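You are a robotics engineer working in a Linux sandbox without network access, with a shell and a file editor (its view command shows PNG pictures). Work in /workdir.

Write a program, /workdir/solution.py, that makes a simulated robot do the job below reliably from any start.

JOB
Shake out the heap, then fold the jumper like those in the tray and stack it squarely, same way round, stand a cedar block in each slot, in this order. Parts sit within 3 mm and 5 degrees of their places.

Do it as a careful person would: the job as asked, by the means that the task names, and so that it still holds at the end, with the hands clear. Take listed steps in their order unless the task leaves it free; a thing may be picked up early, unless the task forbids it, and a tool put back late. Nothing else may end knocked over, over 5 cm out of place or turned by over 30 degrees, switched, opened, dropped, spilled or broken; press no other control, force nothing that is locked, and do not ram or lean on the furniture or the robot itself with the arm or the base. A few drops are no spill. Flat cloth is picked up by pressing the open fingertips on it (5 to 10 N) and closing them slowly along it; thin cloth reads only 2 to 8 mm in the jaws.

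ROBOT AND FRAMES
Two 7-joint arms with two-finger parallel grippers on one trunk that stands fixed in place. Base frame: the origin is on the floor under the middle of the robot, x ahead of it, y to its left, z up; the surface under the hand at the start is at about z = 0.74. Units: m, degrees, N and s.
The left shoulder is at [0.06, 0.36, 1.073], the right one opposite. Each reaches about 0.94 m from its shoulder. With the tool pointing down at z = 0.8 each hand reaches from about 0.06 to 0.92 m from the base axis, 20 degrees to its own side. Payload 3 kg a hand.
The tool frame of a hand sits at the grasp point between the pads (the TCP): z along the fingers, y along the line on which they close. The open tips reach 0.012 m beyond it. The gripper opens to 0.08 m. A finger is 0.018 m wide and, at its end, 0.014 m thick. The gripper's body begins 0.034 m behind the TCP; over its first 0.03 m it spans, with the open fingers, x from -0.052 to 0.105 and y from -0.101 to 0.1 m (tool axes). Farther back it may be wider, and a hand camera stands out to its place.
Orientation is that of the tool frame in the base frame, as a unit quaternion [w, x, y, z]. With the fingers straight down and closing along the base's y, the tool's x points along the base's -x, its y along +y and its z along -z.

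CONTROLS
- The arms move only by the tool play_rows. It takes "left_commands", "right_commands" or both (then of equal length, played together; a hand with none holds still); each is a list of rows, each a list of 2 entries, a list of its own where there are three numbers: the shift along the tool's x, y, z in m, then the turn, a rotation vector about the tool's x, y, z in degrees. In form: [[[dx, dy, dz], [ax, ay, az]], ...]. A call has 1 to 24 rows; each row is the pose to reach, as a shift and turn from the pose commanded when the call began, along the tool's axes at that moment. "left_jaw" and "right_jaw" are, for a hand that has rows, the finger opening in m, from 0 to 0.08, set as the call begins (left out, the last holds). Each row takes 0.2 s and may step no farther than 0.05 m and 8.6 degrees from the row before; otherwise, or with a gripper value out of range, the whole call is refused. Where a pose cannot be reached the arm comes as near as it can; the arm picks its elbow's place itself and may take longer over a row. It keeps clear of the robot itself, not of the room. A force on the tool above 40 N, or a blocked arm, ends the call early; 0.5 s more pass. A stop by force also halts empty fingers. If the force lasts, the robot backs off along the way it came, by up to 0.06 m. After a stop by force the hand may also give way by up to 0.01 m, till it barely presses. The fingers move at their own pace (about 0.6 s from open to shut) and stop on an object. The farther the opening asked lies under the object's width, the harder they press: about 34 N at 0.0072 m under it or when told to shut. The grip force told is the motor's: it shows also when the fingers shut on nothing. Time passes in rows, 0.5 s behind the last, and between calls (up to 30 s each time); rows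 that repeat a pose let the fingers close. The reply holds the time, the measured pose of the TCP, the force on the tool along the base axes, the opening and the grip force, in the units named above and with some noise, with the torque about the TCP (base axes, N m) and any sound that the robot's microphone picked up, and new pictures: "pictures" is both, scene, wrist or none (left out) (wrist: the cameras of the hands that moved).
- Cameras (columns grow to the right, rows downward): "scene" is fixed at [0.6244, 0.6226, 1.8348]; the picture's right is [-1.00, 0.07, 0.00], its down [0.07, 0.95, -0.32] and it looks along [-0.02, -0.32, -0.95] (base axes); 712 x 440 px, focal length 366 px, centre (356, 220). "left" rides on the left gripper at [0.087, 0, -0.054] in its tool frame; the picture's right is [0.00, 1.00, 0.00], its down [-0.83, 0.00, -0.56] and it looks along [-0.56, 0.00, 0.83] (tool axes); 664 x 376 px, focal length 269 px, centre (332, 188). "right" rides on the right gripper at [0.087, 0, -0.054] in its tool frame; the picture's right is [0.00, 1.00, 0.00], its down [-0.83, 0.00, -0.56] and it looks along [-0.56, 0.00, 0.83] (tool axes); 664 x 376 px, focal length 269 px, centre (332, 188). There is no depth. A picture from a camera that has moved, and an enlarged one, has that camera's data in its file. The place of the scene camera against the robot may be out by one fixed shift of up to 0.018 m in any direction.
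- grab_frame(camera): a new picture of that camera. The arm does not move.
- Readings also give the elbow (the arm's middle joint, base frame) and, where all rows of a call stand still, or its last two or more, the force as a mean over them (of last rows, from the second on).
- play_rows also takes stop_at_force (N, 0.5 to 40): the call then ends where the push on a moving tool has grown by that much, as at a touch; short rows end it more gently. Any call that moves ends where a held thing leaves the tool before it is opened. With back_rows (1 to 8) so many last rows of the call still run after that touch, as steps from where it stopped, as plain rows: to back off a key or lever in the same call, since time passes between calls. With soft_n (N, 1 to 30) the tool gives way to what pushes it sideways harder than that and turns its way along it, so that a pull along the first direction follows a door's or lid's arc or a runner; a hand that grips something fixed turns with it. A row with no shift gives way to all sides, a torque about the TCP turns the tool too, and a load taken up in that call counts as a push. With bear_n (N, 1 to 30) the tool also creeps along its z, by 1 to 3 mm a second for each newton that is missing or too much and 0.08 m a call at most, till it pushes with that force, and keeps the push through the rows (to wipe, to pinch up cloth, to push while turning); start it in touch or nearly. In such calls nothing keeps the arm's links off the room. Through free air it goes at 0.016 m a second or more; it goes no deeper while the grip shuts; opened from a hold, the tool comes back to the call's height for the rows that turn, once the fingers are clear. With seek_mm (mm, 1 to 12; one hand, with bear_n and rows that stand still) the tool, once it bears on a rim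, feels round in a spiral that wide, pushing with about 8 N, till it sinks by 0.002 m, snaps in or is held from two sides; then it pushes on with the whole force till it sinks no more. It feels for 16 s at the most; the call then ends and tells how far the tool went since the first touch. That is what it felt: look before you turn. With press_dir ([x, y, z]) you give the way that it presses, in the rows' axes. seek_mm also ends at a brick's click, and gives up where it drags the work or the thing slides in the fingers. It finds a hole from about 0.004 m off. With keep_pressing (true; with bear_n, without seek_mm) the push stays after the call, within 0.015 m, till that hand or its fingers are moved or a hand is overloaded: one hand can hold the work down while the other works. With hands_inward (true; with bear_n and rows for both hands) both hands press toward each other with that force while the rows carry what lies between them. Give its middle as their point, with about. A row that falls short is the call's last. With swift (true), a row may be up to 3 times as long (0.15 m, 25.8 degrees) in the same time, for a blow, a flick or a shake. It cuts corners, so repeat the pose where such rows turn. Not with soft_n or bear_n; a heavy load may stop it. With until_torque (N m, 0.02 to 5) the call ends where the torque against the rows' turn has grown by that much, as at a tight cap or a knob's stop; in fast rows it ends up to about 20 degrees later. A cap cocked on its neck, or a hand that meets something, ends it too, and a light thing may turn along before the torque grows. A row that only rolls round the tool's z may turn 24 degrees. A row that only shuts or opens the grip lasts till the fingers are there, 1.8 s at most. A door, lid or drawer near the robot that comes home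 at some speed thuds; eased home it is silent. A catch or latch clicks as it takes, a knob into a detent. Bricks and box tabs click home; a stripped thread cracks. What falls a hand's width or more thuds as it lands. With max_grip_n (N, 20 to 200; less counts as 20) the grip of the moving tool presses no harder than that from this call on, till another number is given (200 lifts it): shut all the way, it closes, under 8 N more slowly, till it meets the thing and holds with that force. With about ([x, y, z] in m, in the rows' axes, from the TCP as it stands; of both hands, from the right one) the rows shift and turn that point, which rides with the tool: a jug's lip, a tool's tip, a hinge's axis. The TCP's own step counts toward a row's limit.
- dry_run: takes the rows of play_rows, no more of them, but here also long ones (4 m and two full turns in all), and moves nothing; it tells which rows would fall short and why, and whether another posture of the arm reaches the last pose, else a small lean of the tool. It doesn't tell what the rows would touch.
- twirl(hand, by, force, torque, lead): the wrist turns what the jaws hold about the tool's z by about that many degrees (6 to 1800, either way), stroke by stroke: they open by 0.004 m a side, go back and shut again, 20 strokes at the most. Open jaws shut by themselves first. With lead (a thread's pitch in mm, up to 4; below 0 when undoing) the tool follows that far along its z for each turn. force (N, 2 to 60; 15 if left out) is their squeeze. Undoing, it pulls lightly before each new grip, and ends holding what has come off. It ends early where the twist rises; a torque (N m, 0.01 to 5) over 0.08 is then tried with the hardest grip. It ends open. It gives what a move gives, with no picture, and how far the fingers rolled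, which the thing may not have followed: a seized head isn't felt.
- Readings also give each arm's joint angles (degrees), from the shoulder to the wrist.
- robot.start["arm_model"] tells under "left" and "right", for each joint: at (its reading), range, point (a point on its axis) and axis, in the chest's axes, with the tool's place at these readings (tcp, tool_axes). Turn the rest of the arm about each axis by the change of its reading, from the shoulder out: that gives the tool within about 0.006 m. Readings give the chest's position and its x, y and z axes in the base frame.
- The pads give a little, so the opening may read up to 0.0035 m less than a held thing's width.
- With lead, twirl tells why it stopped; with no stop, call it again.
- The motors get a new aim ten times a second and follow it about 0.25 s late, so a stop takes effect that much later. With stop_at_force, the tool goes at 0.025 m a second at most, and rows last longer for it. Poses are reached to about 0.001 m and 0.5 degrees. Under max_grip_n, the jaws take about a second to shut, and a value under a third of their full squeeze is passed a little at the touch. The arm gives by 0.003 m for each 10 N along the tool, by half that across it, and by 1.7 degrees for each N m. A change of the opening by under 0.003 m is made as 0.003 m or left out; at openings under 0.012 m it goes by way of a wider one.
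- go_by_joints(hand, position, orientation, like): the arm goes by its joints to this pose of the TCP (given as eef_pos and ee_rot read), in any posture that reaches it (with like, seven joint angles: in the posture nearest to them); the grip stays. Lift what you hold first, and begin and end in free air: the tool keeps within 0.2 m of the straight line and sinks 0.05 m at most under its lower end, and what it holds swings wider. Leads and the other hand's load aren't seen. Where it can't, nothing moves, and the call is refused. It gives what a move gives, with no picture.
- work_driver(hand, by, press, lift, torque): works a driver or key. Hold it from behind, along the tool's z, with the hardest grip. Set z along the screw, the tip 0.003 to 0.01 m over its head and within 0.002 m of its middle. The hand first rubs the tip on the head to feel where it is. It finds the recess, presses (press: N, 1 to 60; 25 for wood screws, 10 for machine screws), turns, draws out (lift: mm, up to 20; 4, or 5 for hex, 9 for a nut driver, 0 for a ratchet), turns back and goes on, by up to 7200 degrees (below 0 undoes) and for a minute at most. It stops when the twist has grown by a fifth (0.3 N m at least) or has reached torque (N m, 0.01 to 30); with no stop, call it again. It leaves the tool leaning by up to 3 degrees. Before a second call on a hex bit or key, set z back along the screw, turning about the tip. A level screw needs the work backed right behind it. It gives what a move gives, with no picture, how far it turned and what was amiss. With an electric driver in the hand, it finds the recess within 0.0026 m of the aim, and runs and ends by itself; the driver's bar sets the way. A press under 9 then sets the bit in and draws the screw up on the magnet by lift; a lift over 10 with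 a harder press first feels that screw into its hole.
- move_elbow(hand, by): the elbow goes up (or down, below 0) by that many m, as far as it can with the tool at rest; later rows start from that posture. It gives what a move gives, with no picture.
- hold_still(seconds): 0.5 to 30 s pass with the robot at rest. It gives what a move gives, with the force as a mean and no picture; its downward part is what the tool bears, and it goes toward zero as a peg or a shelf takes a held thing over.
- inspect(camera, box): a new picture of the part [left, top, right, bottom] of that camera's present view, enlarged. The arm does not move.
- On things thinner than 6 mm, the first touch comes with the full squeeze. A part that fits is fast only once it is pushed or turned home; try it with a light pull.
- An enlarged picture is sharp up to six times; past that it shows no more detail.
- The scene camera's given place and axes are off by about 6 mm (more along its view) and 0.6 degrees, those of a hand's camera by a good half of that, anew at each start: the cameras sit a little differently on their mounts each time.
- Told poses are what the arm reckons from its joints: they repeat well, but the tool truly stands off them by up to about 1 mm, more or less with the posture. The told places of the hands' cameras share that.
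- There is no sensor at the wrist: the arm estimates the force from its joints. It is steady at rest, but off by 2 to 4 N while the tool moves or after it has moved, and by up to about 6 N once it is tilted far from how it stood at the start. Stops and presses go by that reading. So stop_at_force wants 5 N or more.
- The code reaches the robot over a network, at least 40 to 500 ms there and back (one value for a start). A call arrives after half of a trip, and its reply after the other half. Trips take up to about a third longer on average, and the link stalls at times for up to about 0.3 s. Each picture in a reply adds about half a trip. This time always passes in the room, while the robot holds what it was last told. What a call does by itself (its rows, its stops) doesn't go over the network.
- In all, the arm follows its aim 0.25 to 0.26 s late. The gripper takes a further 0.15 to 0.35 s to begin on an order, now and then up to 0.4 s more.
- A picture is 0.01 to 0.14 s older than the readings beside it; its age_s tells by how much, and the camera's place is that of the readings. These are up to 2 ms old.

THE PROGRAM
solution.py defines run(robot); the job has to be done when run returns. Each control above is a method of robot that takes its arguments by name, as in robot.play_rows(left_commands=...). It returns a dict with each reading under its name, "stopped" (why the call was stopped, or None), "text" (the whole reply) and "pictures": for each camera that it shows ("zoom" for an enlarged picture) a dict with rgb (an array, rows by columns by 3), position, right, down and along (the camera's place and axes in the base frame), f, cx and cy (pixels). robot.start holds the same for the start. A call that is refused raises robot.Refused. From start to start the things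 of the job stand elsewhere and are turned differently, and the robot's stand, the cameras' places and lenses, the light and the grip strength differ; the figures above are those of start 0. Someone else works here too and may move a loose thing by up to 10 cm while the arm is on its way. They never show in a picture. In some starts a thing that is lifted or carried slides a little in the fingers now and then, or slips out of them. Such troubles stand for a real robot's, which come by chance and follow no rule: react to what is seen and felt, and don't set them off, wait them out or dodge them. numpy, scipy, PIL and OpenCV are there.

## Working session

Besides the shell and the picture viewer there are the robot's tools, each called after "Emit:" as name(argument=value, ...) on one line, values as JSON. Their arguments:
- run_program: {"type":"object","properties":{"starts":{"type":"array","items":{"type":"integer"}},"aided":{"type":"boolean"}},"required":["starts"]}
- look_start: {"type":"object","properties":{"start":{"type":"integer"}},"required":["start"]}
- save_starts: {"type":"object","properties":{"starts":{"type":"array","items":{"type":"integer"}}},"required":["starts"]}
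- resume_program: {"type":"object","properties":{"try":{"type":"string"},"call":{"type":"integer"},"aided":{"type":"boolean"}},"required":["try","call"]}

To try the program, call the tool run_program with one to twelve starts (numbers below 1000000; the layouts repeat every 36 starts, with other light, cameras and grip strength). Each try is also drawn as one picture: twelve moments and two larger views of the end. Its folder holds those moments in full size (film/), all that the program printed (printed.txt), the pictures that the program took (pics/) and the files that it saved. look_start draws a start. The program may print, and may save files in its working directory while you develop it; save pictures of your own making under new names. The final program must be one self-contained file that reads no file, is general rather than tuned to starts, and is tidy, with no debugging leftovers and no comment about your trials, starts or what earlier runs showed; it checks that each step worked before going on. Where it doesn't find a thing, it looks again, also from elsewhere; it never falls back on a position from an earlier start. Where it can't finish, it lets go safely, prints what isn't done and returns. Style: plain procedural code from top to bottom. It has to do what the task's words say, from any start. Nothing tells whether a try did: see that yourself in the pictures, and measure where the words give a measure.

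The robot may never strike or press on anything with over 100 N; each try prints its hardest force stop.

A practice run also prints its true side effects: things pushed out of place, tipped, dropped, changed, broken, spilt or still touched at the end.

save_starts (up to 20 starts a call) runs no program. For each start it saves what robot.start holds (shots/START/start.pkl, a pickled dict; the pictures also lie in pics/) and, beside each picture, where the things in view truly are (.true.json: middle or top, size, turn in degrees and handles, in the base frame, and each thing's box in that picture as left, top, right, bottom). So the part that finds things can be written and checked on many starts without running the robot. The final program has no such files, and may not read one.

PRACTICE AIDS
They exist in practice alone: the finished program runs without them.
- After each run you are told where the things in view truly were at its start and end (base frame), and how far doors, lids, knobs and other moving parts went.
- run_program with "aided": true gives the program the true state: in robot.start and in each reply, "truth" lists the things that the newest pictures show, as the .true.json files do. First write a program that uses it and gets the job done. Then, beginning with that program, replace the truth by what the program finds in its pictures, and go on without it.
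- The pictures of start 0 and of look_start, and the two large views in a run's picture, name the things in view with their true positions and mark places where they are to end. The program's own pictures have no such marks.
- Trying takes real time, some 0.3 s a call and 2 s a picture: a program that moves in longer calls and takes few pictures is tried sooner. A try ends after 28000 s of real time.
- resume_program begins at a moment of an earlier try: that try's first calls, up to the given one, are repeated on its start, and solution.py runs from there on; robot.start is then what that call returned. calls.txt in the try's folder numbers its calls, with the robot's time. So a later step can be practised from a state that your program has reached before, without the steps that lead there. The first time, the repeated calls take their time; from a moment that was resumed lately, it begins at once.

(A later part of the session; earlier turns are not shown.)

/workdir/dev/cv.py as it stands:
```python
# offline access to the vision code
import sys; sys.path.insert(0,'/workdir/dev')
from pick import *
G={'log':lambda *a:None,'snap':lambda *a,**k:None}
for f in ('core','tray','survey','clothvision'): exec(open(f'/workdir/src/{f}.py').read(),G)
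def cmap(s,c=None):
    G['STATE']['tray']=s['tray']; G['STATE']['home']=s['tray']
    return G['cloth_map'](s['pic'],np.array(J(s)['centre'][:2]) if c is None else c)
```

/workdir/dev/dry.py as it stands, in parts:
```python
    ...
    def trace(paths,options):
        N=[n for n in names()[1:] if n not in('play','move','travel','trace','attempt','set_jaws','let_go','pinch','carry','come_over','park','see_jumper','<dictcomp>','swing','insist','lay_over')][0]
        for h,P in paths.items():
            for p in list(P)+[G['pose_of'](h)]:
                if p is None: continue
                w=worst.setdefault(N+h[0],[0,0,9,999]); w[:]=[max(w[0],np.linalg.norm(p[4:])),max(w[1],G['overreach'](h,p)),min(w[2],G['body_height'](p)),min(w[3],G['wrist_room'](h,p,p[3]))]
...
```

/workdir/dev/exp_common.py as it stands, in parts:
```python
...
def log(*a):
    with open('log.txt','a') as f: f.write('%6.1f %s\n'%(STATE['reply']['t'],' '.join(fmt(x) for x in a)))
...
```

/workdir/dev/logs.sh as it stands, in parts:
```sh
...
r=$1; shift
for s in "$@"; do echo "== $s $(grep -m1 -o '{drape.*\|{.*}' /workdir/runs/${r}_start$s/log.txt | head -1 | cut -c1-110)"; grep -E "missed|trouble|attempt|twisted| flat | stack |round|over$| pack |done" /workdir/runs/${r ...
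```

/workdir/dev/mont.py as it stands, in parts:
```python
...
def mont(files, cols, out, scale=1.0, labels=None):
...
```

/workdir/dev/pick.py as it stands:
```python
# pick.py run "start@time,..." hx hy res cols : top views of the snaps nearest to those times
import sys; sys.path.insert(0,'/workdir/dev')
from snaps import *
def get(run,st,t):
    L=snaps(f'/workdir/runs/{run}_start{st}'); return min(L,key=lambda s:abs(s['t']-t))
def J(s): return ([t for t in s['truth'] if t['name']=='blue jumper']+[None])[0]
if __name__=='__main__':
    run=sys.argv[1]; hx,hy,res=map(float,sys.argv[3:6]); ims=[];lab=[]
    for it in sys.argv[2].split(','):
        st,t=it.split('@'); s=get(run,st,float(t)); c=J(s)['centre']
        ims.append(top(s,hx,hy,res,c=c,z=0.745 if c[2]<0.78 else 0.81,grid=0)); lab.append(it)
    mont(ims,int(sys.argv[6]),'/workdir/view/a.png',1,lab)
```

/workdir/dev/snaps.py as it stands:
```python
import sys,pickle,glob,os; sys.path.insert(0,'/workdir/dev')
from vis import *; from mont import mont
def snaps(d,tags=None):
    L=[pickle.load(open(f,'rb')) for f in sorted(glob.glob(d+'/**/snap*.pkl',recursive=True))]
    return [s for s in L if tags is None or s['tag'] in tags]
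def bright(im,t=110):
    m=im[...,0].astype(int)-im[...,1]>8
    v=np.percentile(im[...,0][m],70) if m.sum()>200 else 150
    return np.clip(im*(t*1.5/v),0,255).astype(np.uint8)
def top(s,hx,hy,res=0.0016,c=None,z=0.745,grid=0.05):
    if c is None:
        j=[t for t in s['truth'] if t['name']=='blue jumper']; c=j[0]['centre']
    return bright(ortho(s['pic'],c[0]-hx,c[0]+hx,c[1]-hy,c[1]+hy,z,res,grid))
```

View /workdir/view/a.png

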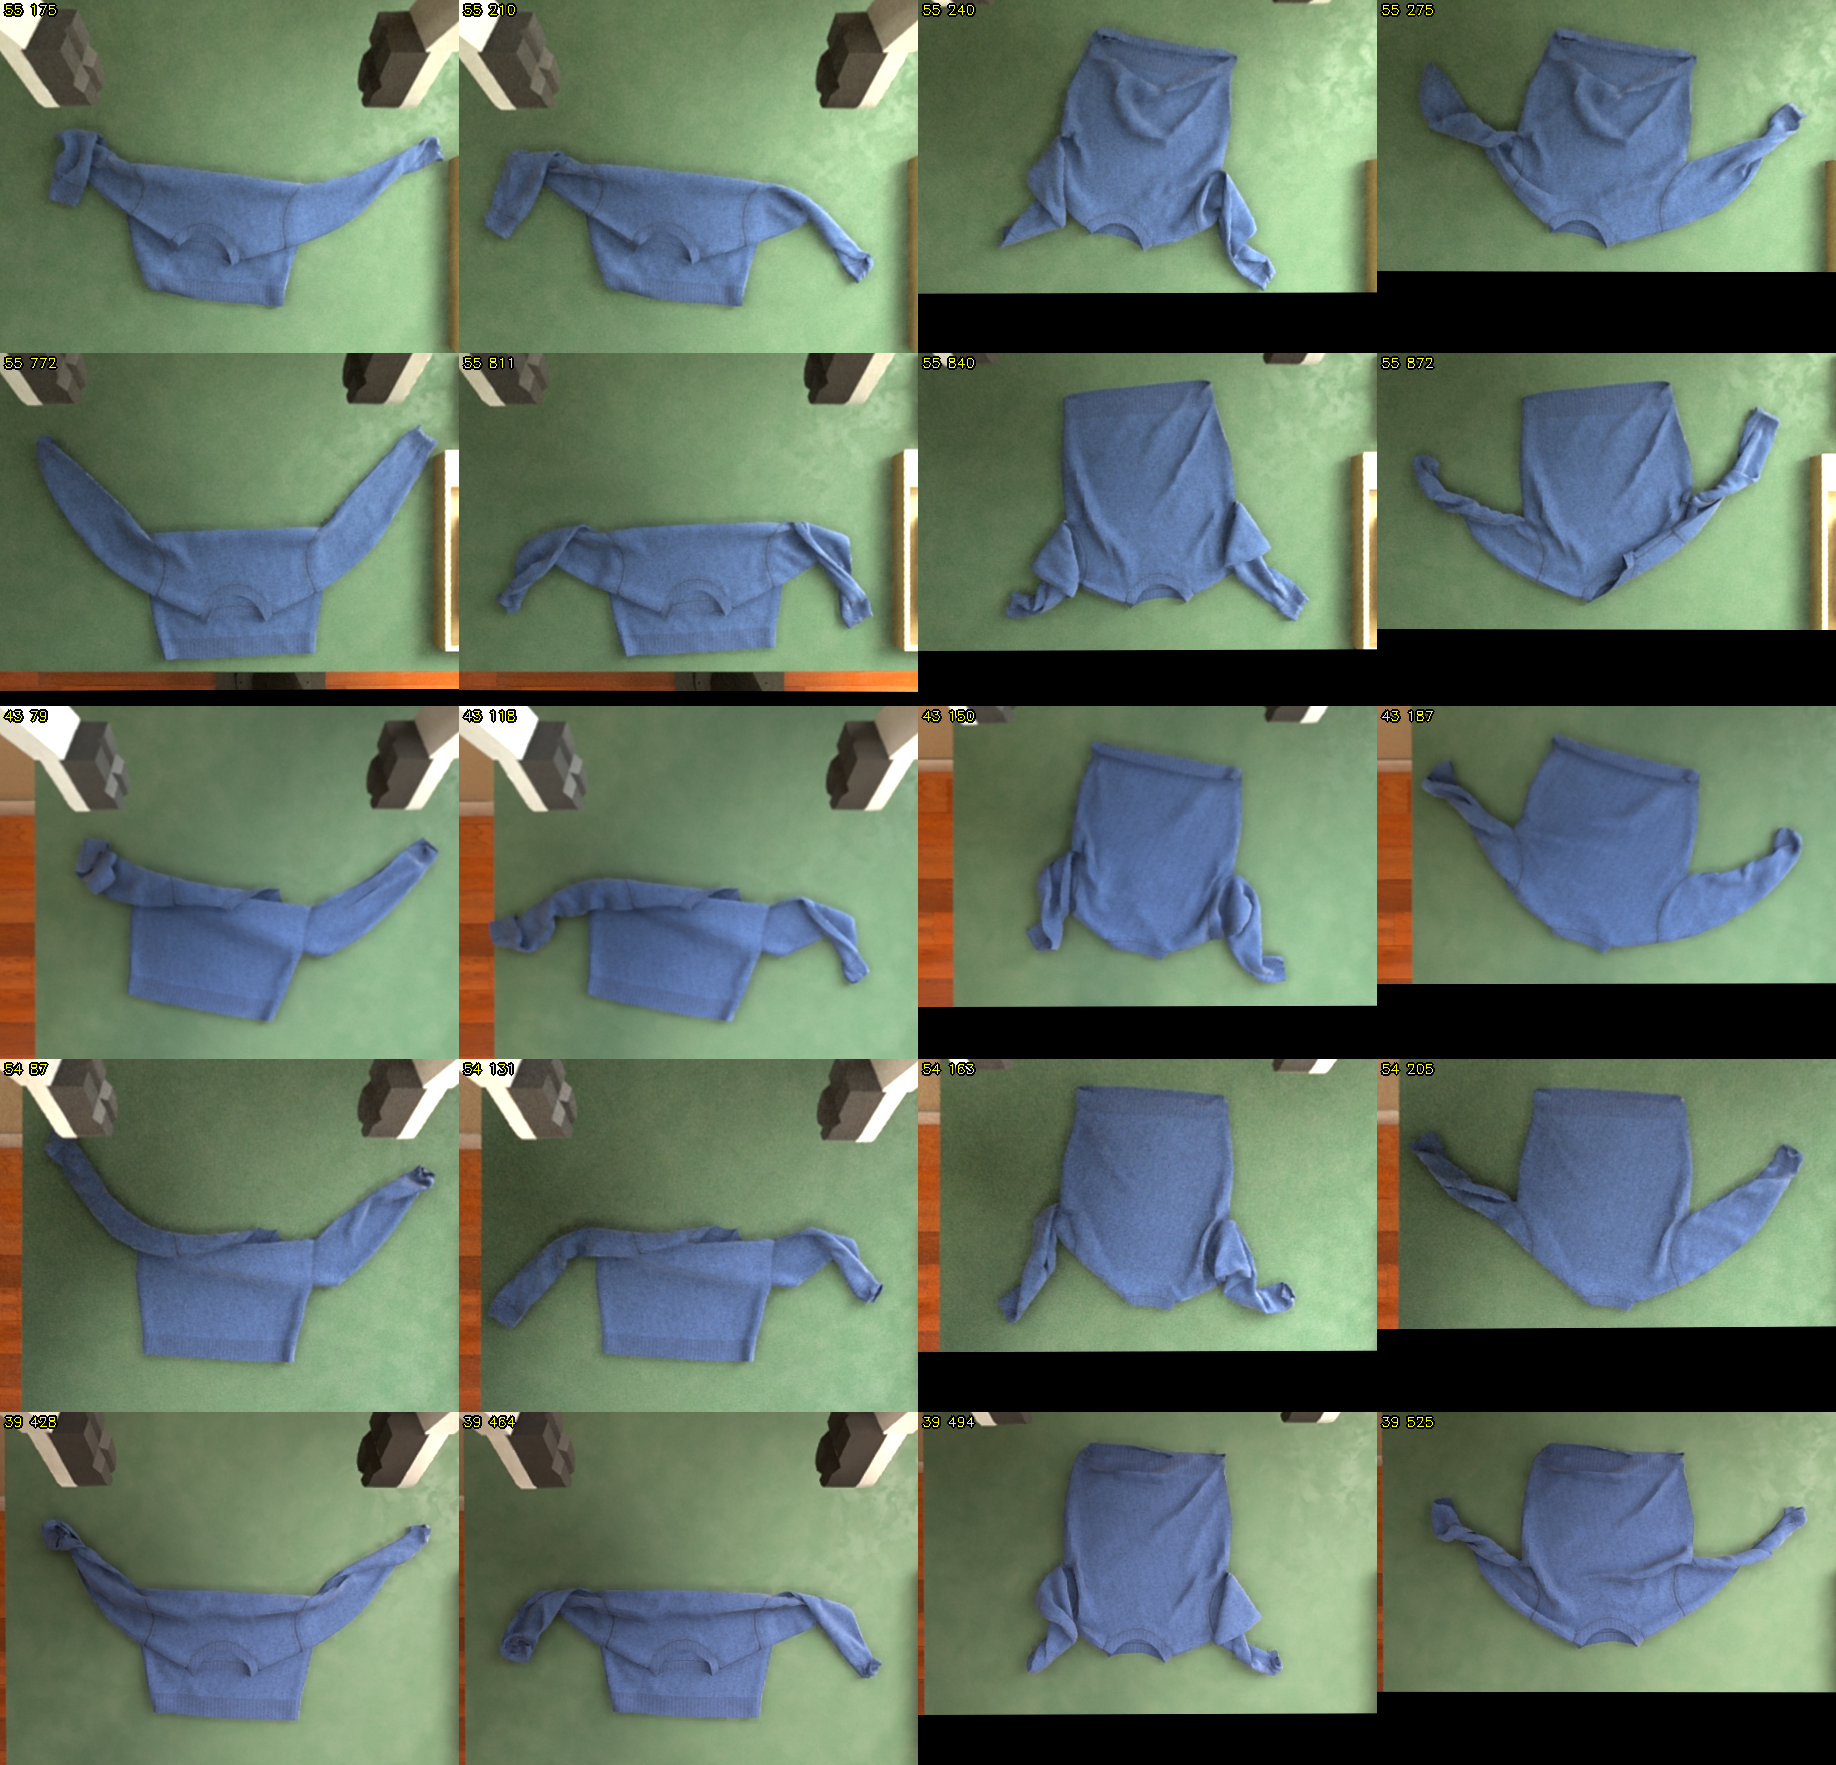

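```bash
cd /workdir && cat > tmp/t36.py <<'E'
# tilt of the half fold against the hands' poses; and the end geometry
import sys; sys.path.insert(0,'/workdir/dev')
from cv import *
import re
own=G['own']
def arr(l,k=0): return np.array(eval(re.findall(r'\[[^\[\]]*\]',l)[k]))
T=lambda l:float(l.split()[0])
for run in sys.argv[1:]:
  for d in sorted(glob.glob(f'/workdir/runs/{run}_start*')):
    L=snaps(d); txt=open(d+'/log.txt').read().split('\n'); tr=open(d+'/trace.txt').read().split('\n')
    for i,l in enumerate(txt):
        if ' pack [' not in l: continue
        last=lambda k:[x for x in txt[:i] if k in x][-1]
        place=arr(last(' flat ')); sl=last(' strip '); strip=np.r_[G['placed'](place,arr(sl)),place[2]+float(sl.split('] ')[1].split()[0])]; length=float(sl.split('] ')[1].split()[1])
        near=lambda t,tag='see_jumper':min((s for s in L if s['tag']==tag),key=lambda s:abs(s['t']-t))
        c=cmap(near(T(l))); P=own(strip,G['covered'](c)); vs=np.linspace(-0.07,0.07,15)
        k,b=np.polyfit(vs,[P[abs(P[:,1]-v)<0.003,0].min() for v in vs],1)
        t2=[x for x in tr if x and T(sl)<float(x.split()[1])<T(l)]
        a=[x for x in t2 if 'set_jaws<pinch<take_sh' in x][-1]; e=[x for x in t2 if 'set_jaws<let_go<lay_over' in x][-1]
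        ps=lambda x:[np.array(eval(m)) for m in re.findall(r'\| [lr] (\[[^\]]*\])',x)]
        A,E=ps(a),ps(e); w=re.findall(r' w([\d.]+)',a)
        c0=cmap(near(T(sl))); P0=own(strip,G['covered'](c0)); hem=[P0[abs(P0[:,1]-v)<0.005,0].max() for v in (0.06,-0.06)]
        j0=J(near(T(sl))); 
        S=[s for s in L if s['tag']=='stack_faults' and T(l)<s['t']<T(l)+70]; end=''
        if S:
            s=S[0]; j=J(s); p=max([t for t in s['truth'] if t['name']=='folded jumper'],key=lambda t:t['centre'][2]); pl=np.r_[p['centre'][:2],(p['yaw']+45)%90-46]
            C=own(pl,np.array(j['corners'])); q=lambda sx,sy:np.rint(1000*C[np.argmax(C@[sx,sy])]).astype(int).tolist()
            end='neck %s FL %s FR %s NL %s NR %s'%(np.rint(1000*own(pl,j['neck'])).astype(int).tolist(),q(1,1),q(1,-1),q(-1,1),q(-1,-1))
        print(d[-11:].strip('/').ljust(11),'%4d'%T(l),'tilt %5.1f'%-np.degrees(np.arctan(k)),'mid %3d'%(1000*(b-length/2)),'pack %5.1f'%(arr(l)[2]-strip[2]),'gu',[int(1000*own(strip,p)[0]) for p in A],'w',[round(1000*float(x),1) for x in w],'Rlean %2d z%3d'%(E[1][4:]@G['heading'](strip[2]),1000*(E[1][2]-.74)),'Llean %2d'%(E[0][4:]@G['heading'](strip[2])),'hemd %3d'%(1000*(hem[1]-hem[0])),'nv %3d'%(1000*own(strip,j0['neck'])[1]),end)
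E
python3 tmp/t36.py 015 016 017
```

```text
015_start1   224 tilt  -0.2 mid   1 pack  -0.1 gu [21, 21] w [3.2, 2.8] Rlean 17 z 35 Llean  0 hemd  -8 nv  22 neck [77, 20] FL [73, 78] FR [52, -107] NL [-91, 89] NR [-92, -89]
015_start13  247 tilt   1.9 mid   9 pack   9.4 gu [28, 21] w [2.7, 2.2] Rlean 38 z 70 Llean  0 hemd  -4 nv   4 neck [84, -4] FL [91, 87] FR [62, -95] NL [-77, 97] NR [-92, -78]
015_start15  248 tilt   8.3 mid  -5 pack   4.9 gu [31, 11] w [3.4, 2.0] Rlean 15 z 36 Llean  0 hemd   1 nv  -8 neck [78, -11] FL [83, 82] FR [88, -92] NL [-75, 95] NR [-79, -92]
015_start2   224 tilt   3.7 mid  -5 pack   0.1 gu [27, 13] w [2.8, 2.2] Rlean  0 z 24 Llean  0 hemd  -8 nv -13 neck [79, -9] FL [82, 90] FR [82, -91] NL [-82, 95] NR [-84, -90]
015_start22  265 tilt   7.0 mid  -3 pack   2.3 gu [21, 28] w [2.0, 2.4] Rlean 16 z 35 Llean  0 hemd  -6 nv   4 neck [70, 34] FL [84, 100] FR [100, -64] NL [-90, 98] NR [-65, -85]
015_start28  249 tilt  -1.3 mid   5 pack  -1.7 gu [25, 21] w [3.1, 3.9] Rlean  0 z 26 Llean  0 hemd  -7 nv   1 neck [65, 8] FL [60, 88] FR [52, -93] NL [-106, 83] NR [-99, -92]
015_start30  331 tilt   6.3 mid   5 pack   4.7 gu [25, 26] w [5.8, 2.9] Rlean  0 z 27 Llean  0 hemd  -3 nv -24 neck [66, -19] FL [56, 86] FR [73, -67] NL [-97, 79] NR [-90, -94]
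015_start34  254 tilt   4.8 mid  13 pack   4.0 gu [36, 20] w [3.6, 7.0] Rlean 31 z 72 Llean  0 hemd  -3 nv -11 neck [80, -6] FL [72, 76] FR [63, -86] NL [-85, 85] NR [-96, -91]
015_start9   246 tilt  -4.1 mid  -4 pack  -2.5 gu [26, 15] w [2.3, 2.0] Rlean  3 z 27 Llean  0 hemd   7 nv  -2 neck [67, -3] FL [88, 87] FR [78, -93] NL [-87, 84] NR [-89, -87]
016_start0   443 tilt   1.4 mid   8 pack   3.8 gu [22, 24] w [2.7, 4.0] Rlean 33 z105 Llean  0 hemd  -1 nv  -2 neck [75, -8] FL [77, 91] FR [56, -98] NL [-81, 86] NR [-103, -97]
016_start17  325 tilt  -0.3 mid   3 pack  -3.5 gu [13, 22] w [2.0, 4.0] Rlean  9 z 26 Llean  0 hemd   1 nv   5 neck [72, 4] FL [71, 89] FR [70, -99] NL [-93, 87] NR [-82, -93]
016_start2   326 tilt  -1.7 mid  -5 pack   4.4 gu [32, 14] w [3.9, 3.4] Rlean  6 z 28 Llean  0 hemd -28 nv  15 neck [36, 23] FL [39, 80] FR [-6, -104] NL [-122, 90] NR [-141, -86]
016_start20  456 tilt  -0.7 mid  -3 pack   0.7 gu [26, 13] w [2.5, 2.7] Rlean  0 z 27 Llean  0 hemd   5 nv -24 neck [69, -40] FL [87, 87] FR [106, -79] NL [-70, 92] NR [-76, -104]
016_start21  400 tilt  -4.2 mid   1 pack   4.2 gu [32, 14] w [4.3, 3.8] Rlean  0 z 28 Llean  0 hemd -13 nv   9 neck [97, 11] FL [90, 91] FR [79, -72] NL [-64, 99] NR [-77, -81]
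016_start22  318 tilt   2.4 mid   0 pack   0.7 gu [21, 28] w [2.0, 3.1] Rlean 17 z 36 Llean  0 hemd  -5 nv   8 neck [68, 12] FL [95, 82] FR [75, -99] NL [-82, 90] NR [-86, -91]
016_start25  496 tilt   1.6 mid   3 pack  -4.5 gu [18, 19] w [2.3, 3.6] Rlean  9 z 30 Llean  0 hemd -23 nv   9 neck [58, 28] FL [95, 93] FR [91, -81] NL [-92, 84] NR [-64, -93]
016_start26  233 tilt   6.6 mid   5 pack   8.2 gu [24, 22] w [3.1, 3.4] Rlean 21 z 44 Llean  0 hemd  -5 nv  10 neck [72, 2] FL [79, 83] FR [54, -95] NL [-89, 95] NR [-97, -89]
016_start34  337 tilt   2.8 mid  10 pack   2.0 gu [27, 16] w [3.1, 2.5] Rlean 31 z 72 Llean  0 hemd   0 nv  -9 neck [83, 2] FL [81, 79] FR [76, -104] NL [-89, 75] NR [-82, -95]
017_start39  224 tilt   3.4 mid   0 pack   1.4 gu [24, 23] w [4.0, 3.6] Rlean 17 z 33 Llean  0 hemd  -1 nv  15 neck [65, 23] FL [81, 92] FR [73, -86] NL [-97, 89] NR [-91, -85]
017_start39  802 tilt  -0.4 mid   8 pack   0.5 gu [17, 28] w [3.6, 4.3] Rlean 15 z 30 Llean  0 hemd  -4 nv   9 neck [68, 2] FL [69, 92] FR [61, -76] NL [-92, 97] NR [-94, -95]
017_start40  229 tilt   2.8 mid  -7 pack  -3.4 gu [28, 20] w [1.9, 2.5] Rlean 12 z 32 Llean  0 hemd   0 nv  -2 neck [75, 9] FL [85, 86] FR [81, -104] NL [-89, 82] NR [-71, -99]
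017_start42  212 tilt   1.7 mid  -1 pack   0.1 gu [21, 21] w [2.1, 2.1] Rlean  0 z 30 Llean  0 hemd  -1 nv   5 neck [67, 15] FL [80, 85] FR [69, -99] NL [-95, 75] NR [-92, -87]
017_start43  324 tilt   0.0 mid   8 pack   0.6 gu [26, 21] w [3.1, 4.6] Rlean 11 z 31 Llean  0 hemd -23 nv  -2 neck [68, 8] FL [82, 70] FR [62, -88] NL [-93, 83] NR [-89, -99]
017_start48  426 tilt   3.8 mid  -1 pack   3.4 gu [20, 21] w [3.6, 7.5] Rlean 13 z 29 Llean  0 hemd   5 nv  -5 neck [74, -9] FL [67, 82] FR [61, -104] NL [-91, 88] NR [-96, -94]
017_start54  362 tilt   2.2 mid -50 pack   1.5 gu [42, 23] w [3.8, 3.0] Rlean  5 z 20 Llean  6 hemd   0 nv   0 neck [20, -42] FL [99, 79] FR [57, -112] NL [-100, 75] NR [-108, -70]
017_start55  403 tilt   2.3 mid   6 pack   1.8 gu [29, 24] w [3.4, 2.7] Rlean 34 z 72 Llean  0 hemd -26 nv  34 neck [56, 40] FL [86, 84] FR [58, -109] NL [-88, 85] NR [-94, -89]
017_start56  301 tilt  -0.7 mid  10 pack   0.9 gu [12, 22] w [3.4, 3.6] Rlean  0 z 25 Llean  0 hemd  -5 nv  13 neck [71, 24] FL [95, 92] FR [66, -98] NL [-84, 93] NR [-89, -77]
017_start56  737 tilt   3.1 mid   7 pack   0.8 gu [14, 22] w [2.1, 4.2] Rlean  0 z 28 Llean  0 hemd  -2 nv  10 neck [79, 17] FL [89, 103] FR [90, -96] NL [-80, 85] NR [-72, -92]
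017_start59  251 tilt   5.9 mid  18 pack   5.9 gu [24, 15] w [2.0, 2.3] Rlean 37 z 69 Llean  0 hemd  24 nv -10 neck [77, 3] FL [38, 92] FR [43, -113] NL [-107, 90] NR [-103, -103]
017_start59  749 tilt   4.8 mid  20 pack   7.3 gu [22, 21] w [2.7, 3.1] Rlean 34 z 68 Llean  0 hemd  -6 nv   0 neck [64, 10] FL [58, 87] FR [64, -80] NL [-99, 90] NR [-109, -94]
017_start61  257 tilt  -0.7 mid  -4 pack   0.2 gu [26, 21] w [3.0, 2.3] Rlean  8 z 28 Llean  0 hemd  -5 nv  -4 neck [68, -1] FL [80, 96] FR [83, -81] NL [-89, 85] NR [-90, -87]
017_start61  765 tilt   1.4 mid  -9 pack  -1.7 gu [25, 20] w [2.0, 4.7] Rlean  3 z 26 Llean  0 hemd  -4 nv  -7 neck [69, -4] FL [82, 87] FR [79, -101] NL [-91, 79] NR [-88, -94]
017_start67  217 tilt   1.4 mid   3 pack   3.8 gu [27, 21] w [3.3, 3.3] Rlean  0 z 27 Llean  0 hemd  -4 nv   8 neck [66, -1] FL [84, 83] FR [57, -112] NL [-83, 95] NR [-99, -74]
017_start67  661 tilt   2.9 mid  -2 pack   0.3 gu [15, 24] w [2.6, 2.6] Rlean 14 z 33 Llean  0 hemd  -7 nv   6 neck [73, -5] FL [78, 87] FR [65, -118] NL [-86, 90] NR [-85, -100]
017_start69  286 tilt   7.6 mid   5 pack   8.8 gu [27, 25] w [6.8, 2.6] Rlean 20 z 44 Llean  0 hemd -11 nv   7 neck [62, 7] FL [88, 68] FR [60, -101] NL [-90, 102] NR [-103, -93]
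```

```bash
cd /workdir && grep -hE " (hem|fold) " runs/017_start48/log.txt runs/017_start55/log.txt | sed 's/\[{name.*//' | head -20; cat > tmp/t37.py <<'E'
import sys; sys.path.insert(0,'/workdir/dev')
from pick import *
ims=[];lab=[]
for d in sorted(glob.glob(f'/workdir/runs/{sys.argv[1]}_start*')):
    txt=open(d+'/log.txt').read().split('\n'); t=[float(l.split()[0]) for l in txt if ' hem [' in l]
    if not t: continue
    s=min((s for s in snaps(d) if s['tag']=='see_jumper'),key=lambda s:abs(s['t']-t[0]))
    ims.append(top(s,0.24,0.39,0.0017,c=np.array(J(s)['centre'])+[0.02,0,0],z=0.745,grid=0)); lab.append(f"{d[-7:]} {s['t']:.0f}")
mont(ims,4,'/workdir/view/a.png',1,lab)
E
python3 tmp/t37.py 017
```

```text
  86.7 hem [0.477, 0.164, -6.3871] 0.2697 
  86.7 fold 0.0759 8.4160
 161.0 hem [0.323, 0.142, 2.3859] 0.2402 
 161.0 fold 0.2195 1.3584
 210.3 hem [0.325, 0.141, 2.3662] 0.2422 
  79.2 hem [0.359, 0.186, -1.3639] 0.2521 
  79.2 fold 0.2186 10.2164
 175.1 hem [0.406, 0.213, -7.319] 0.2198 
 175.1 fold 0.2098 0.0869
 209.8 hem [0.41, 0.216, -8.1301] 0.2263 
 619.5 hem [0.344, 0.201, -3.7826] 0.2425 
 619.5 fold 0.2259 -0.7133
 661.3 hem [0.346, 0.193, -1.9252] 0.2381 
 772.0 hem [0.301, 0.149, 2.2906] 0.2502 
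 772.0 fold 0.2129 -1.0360
 811.1 hem [0.308, 0.146, 3.6914] 0.2485 
```

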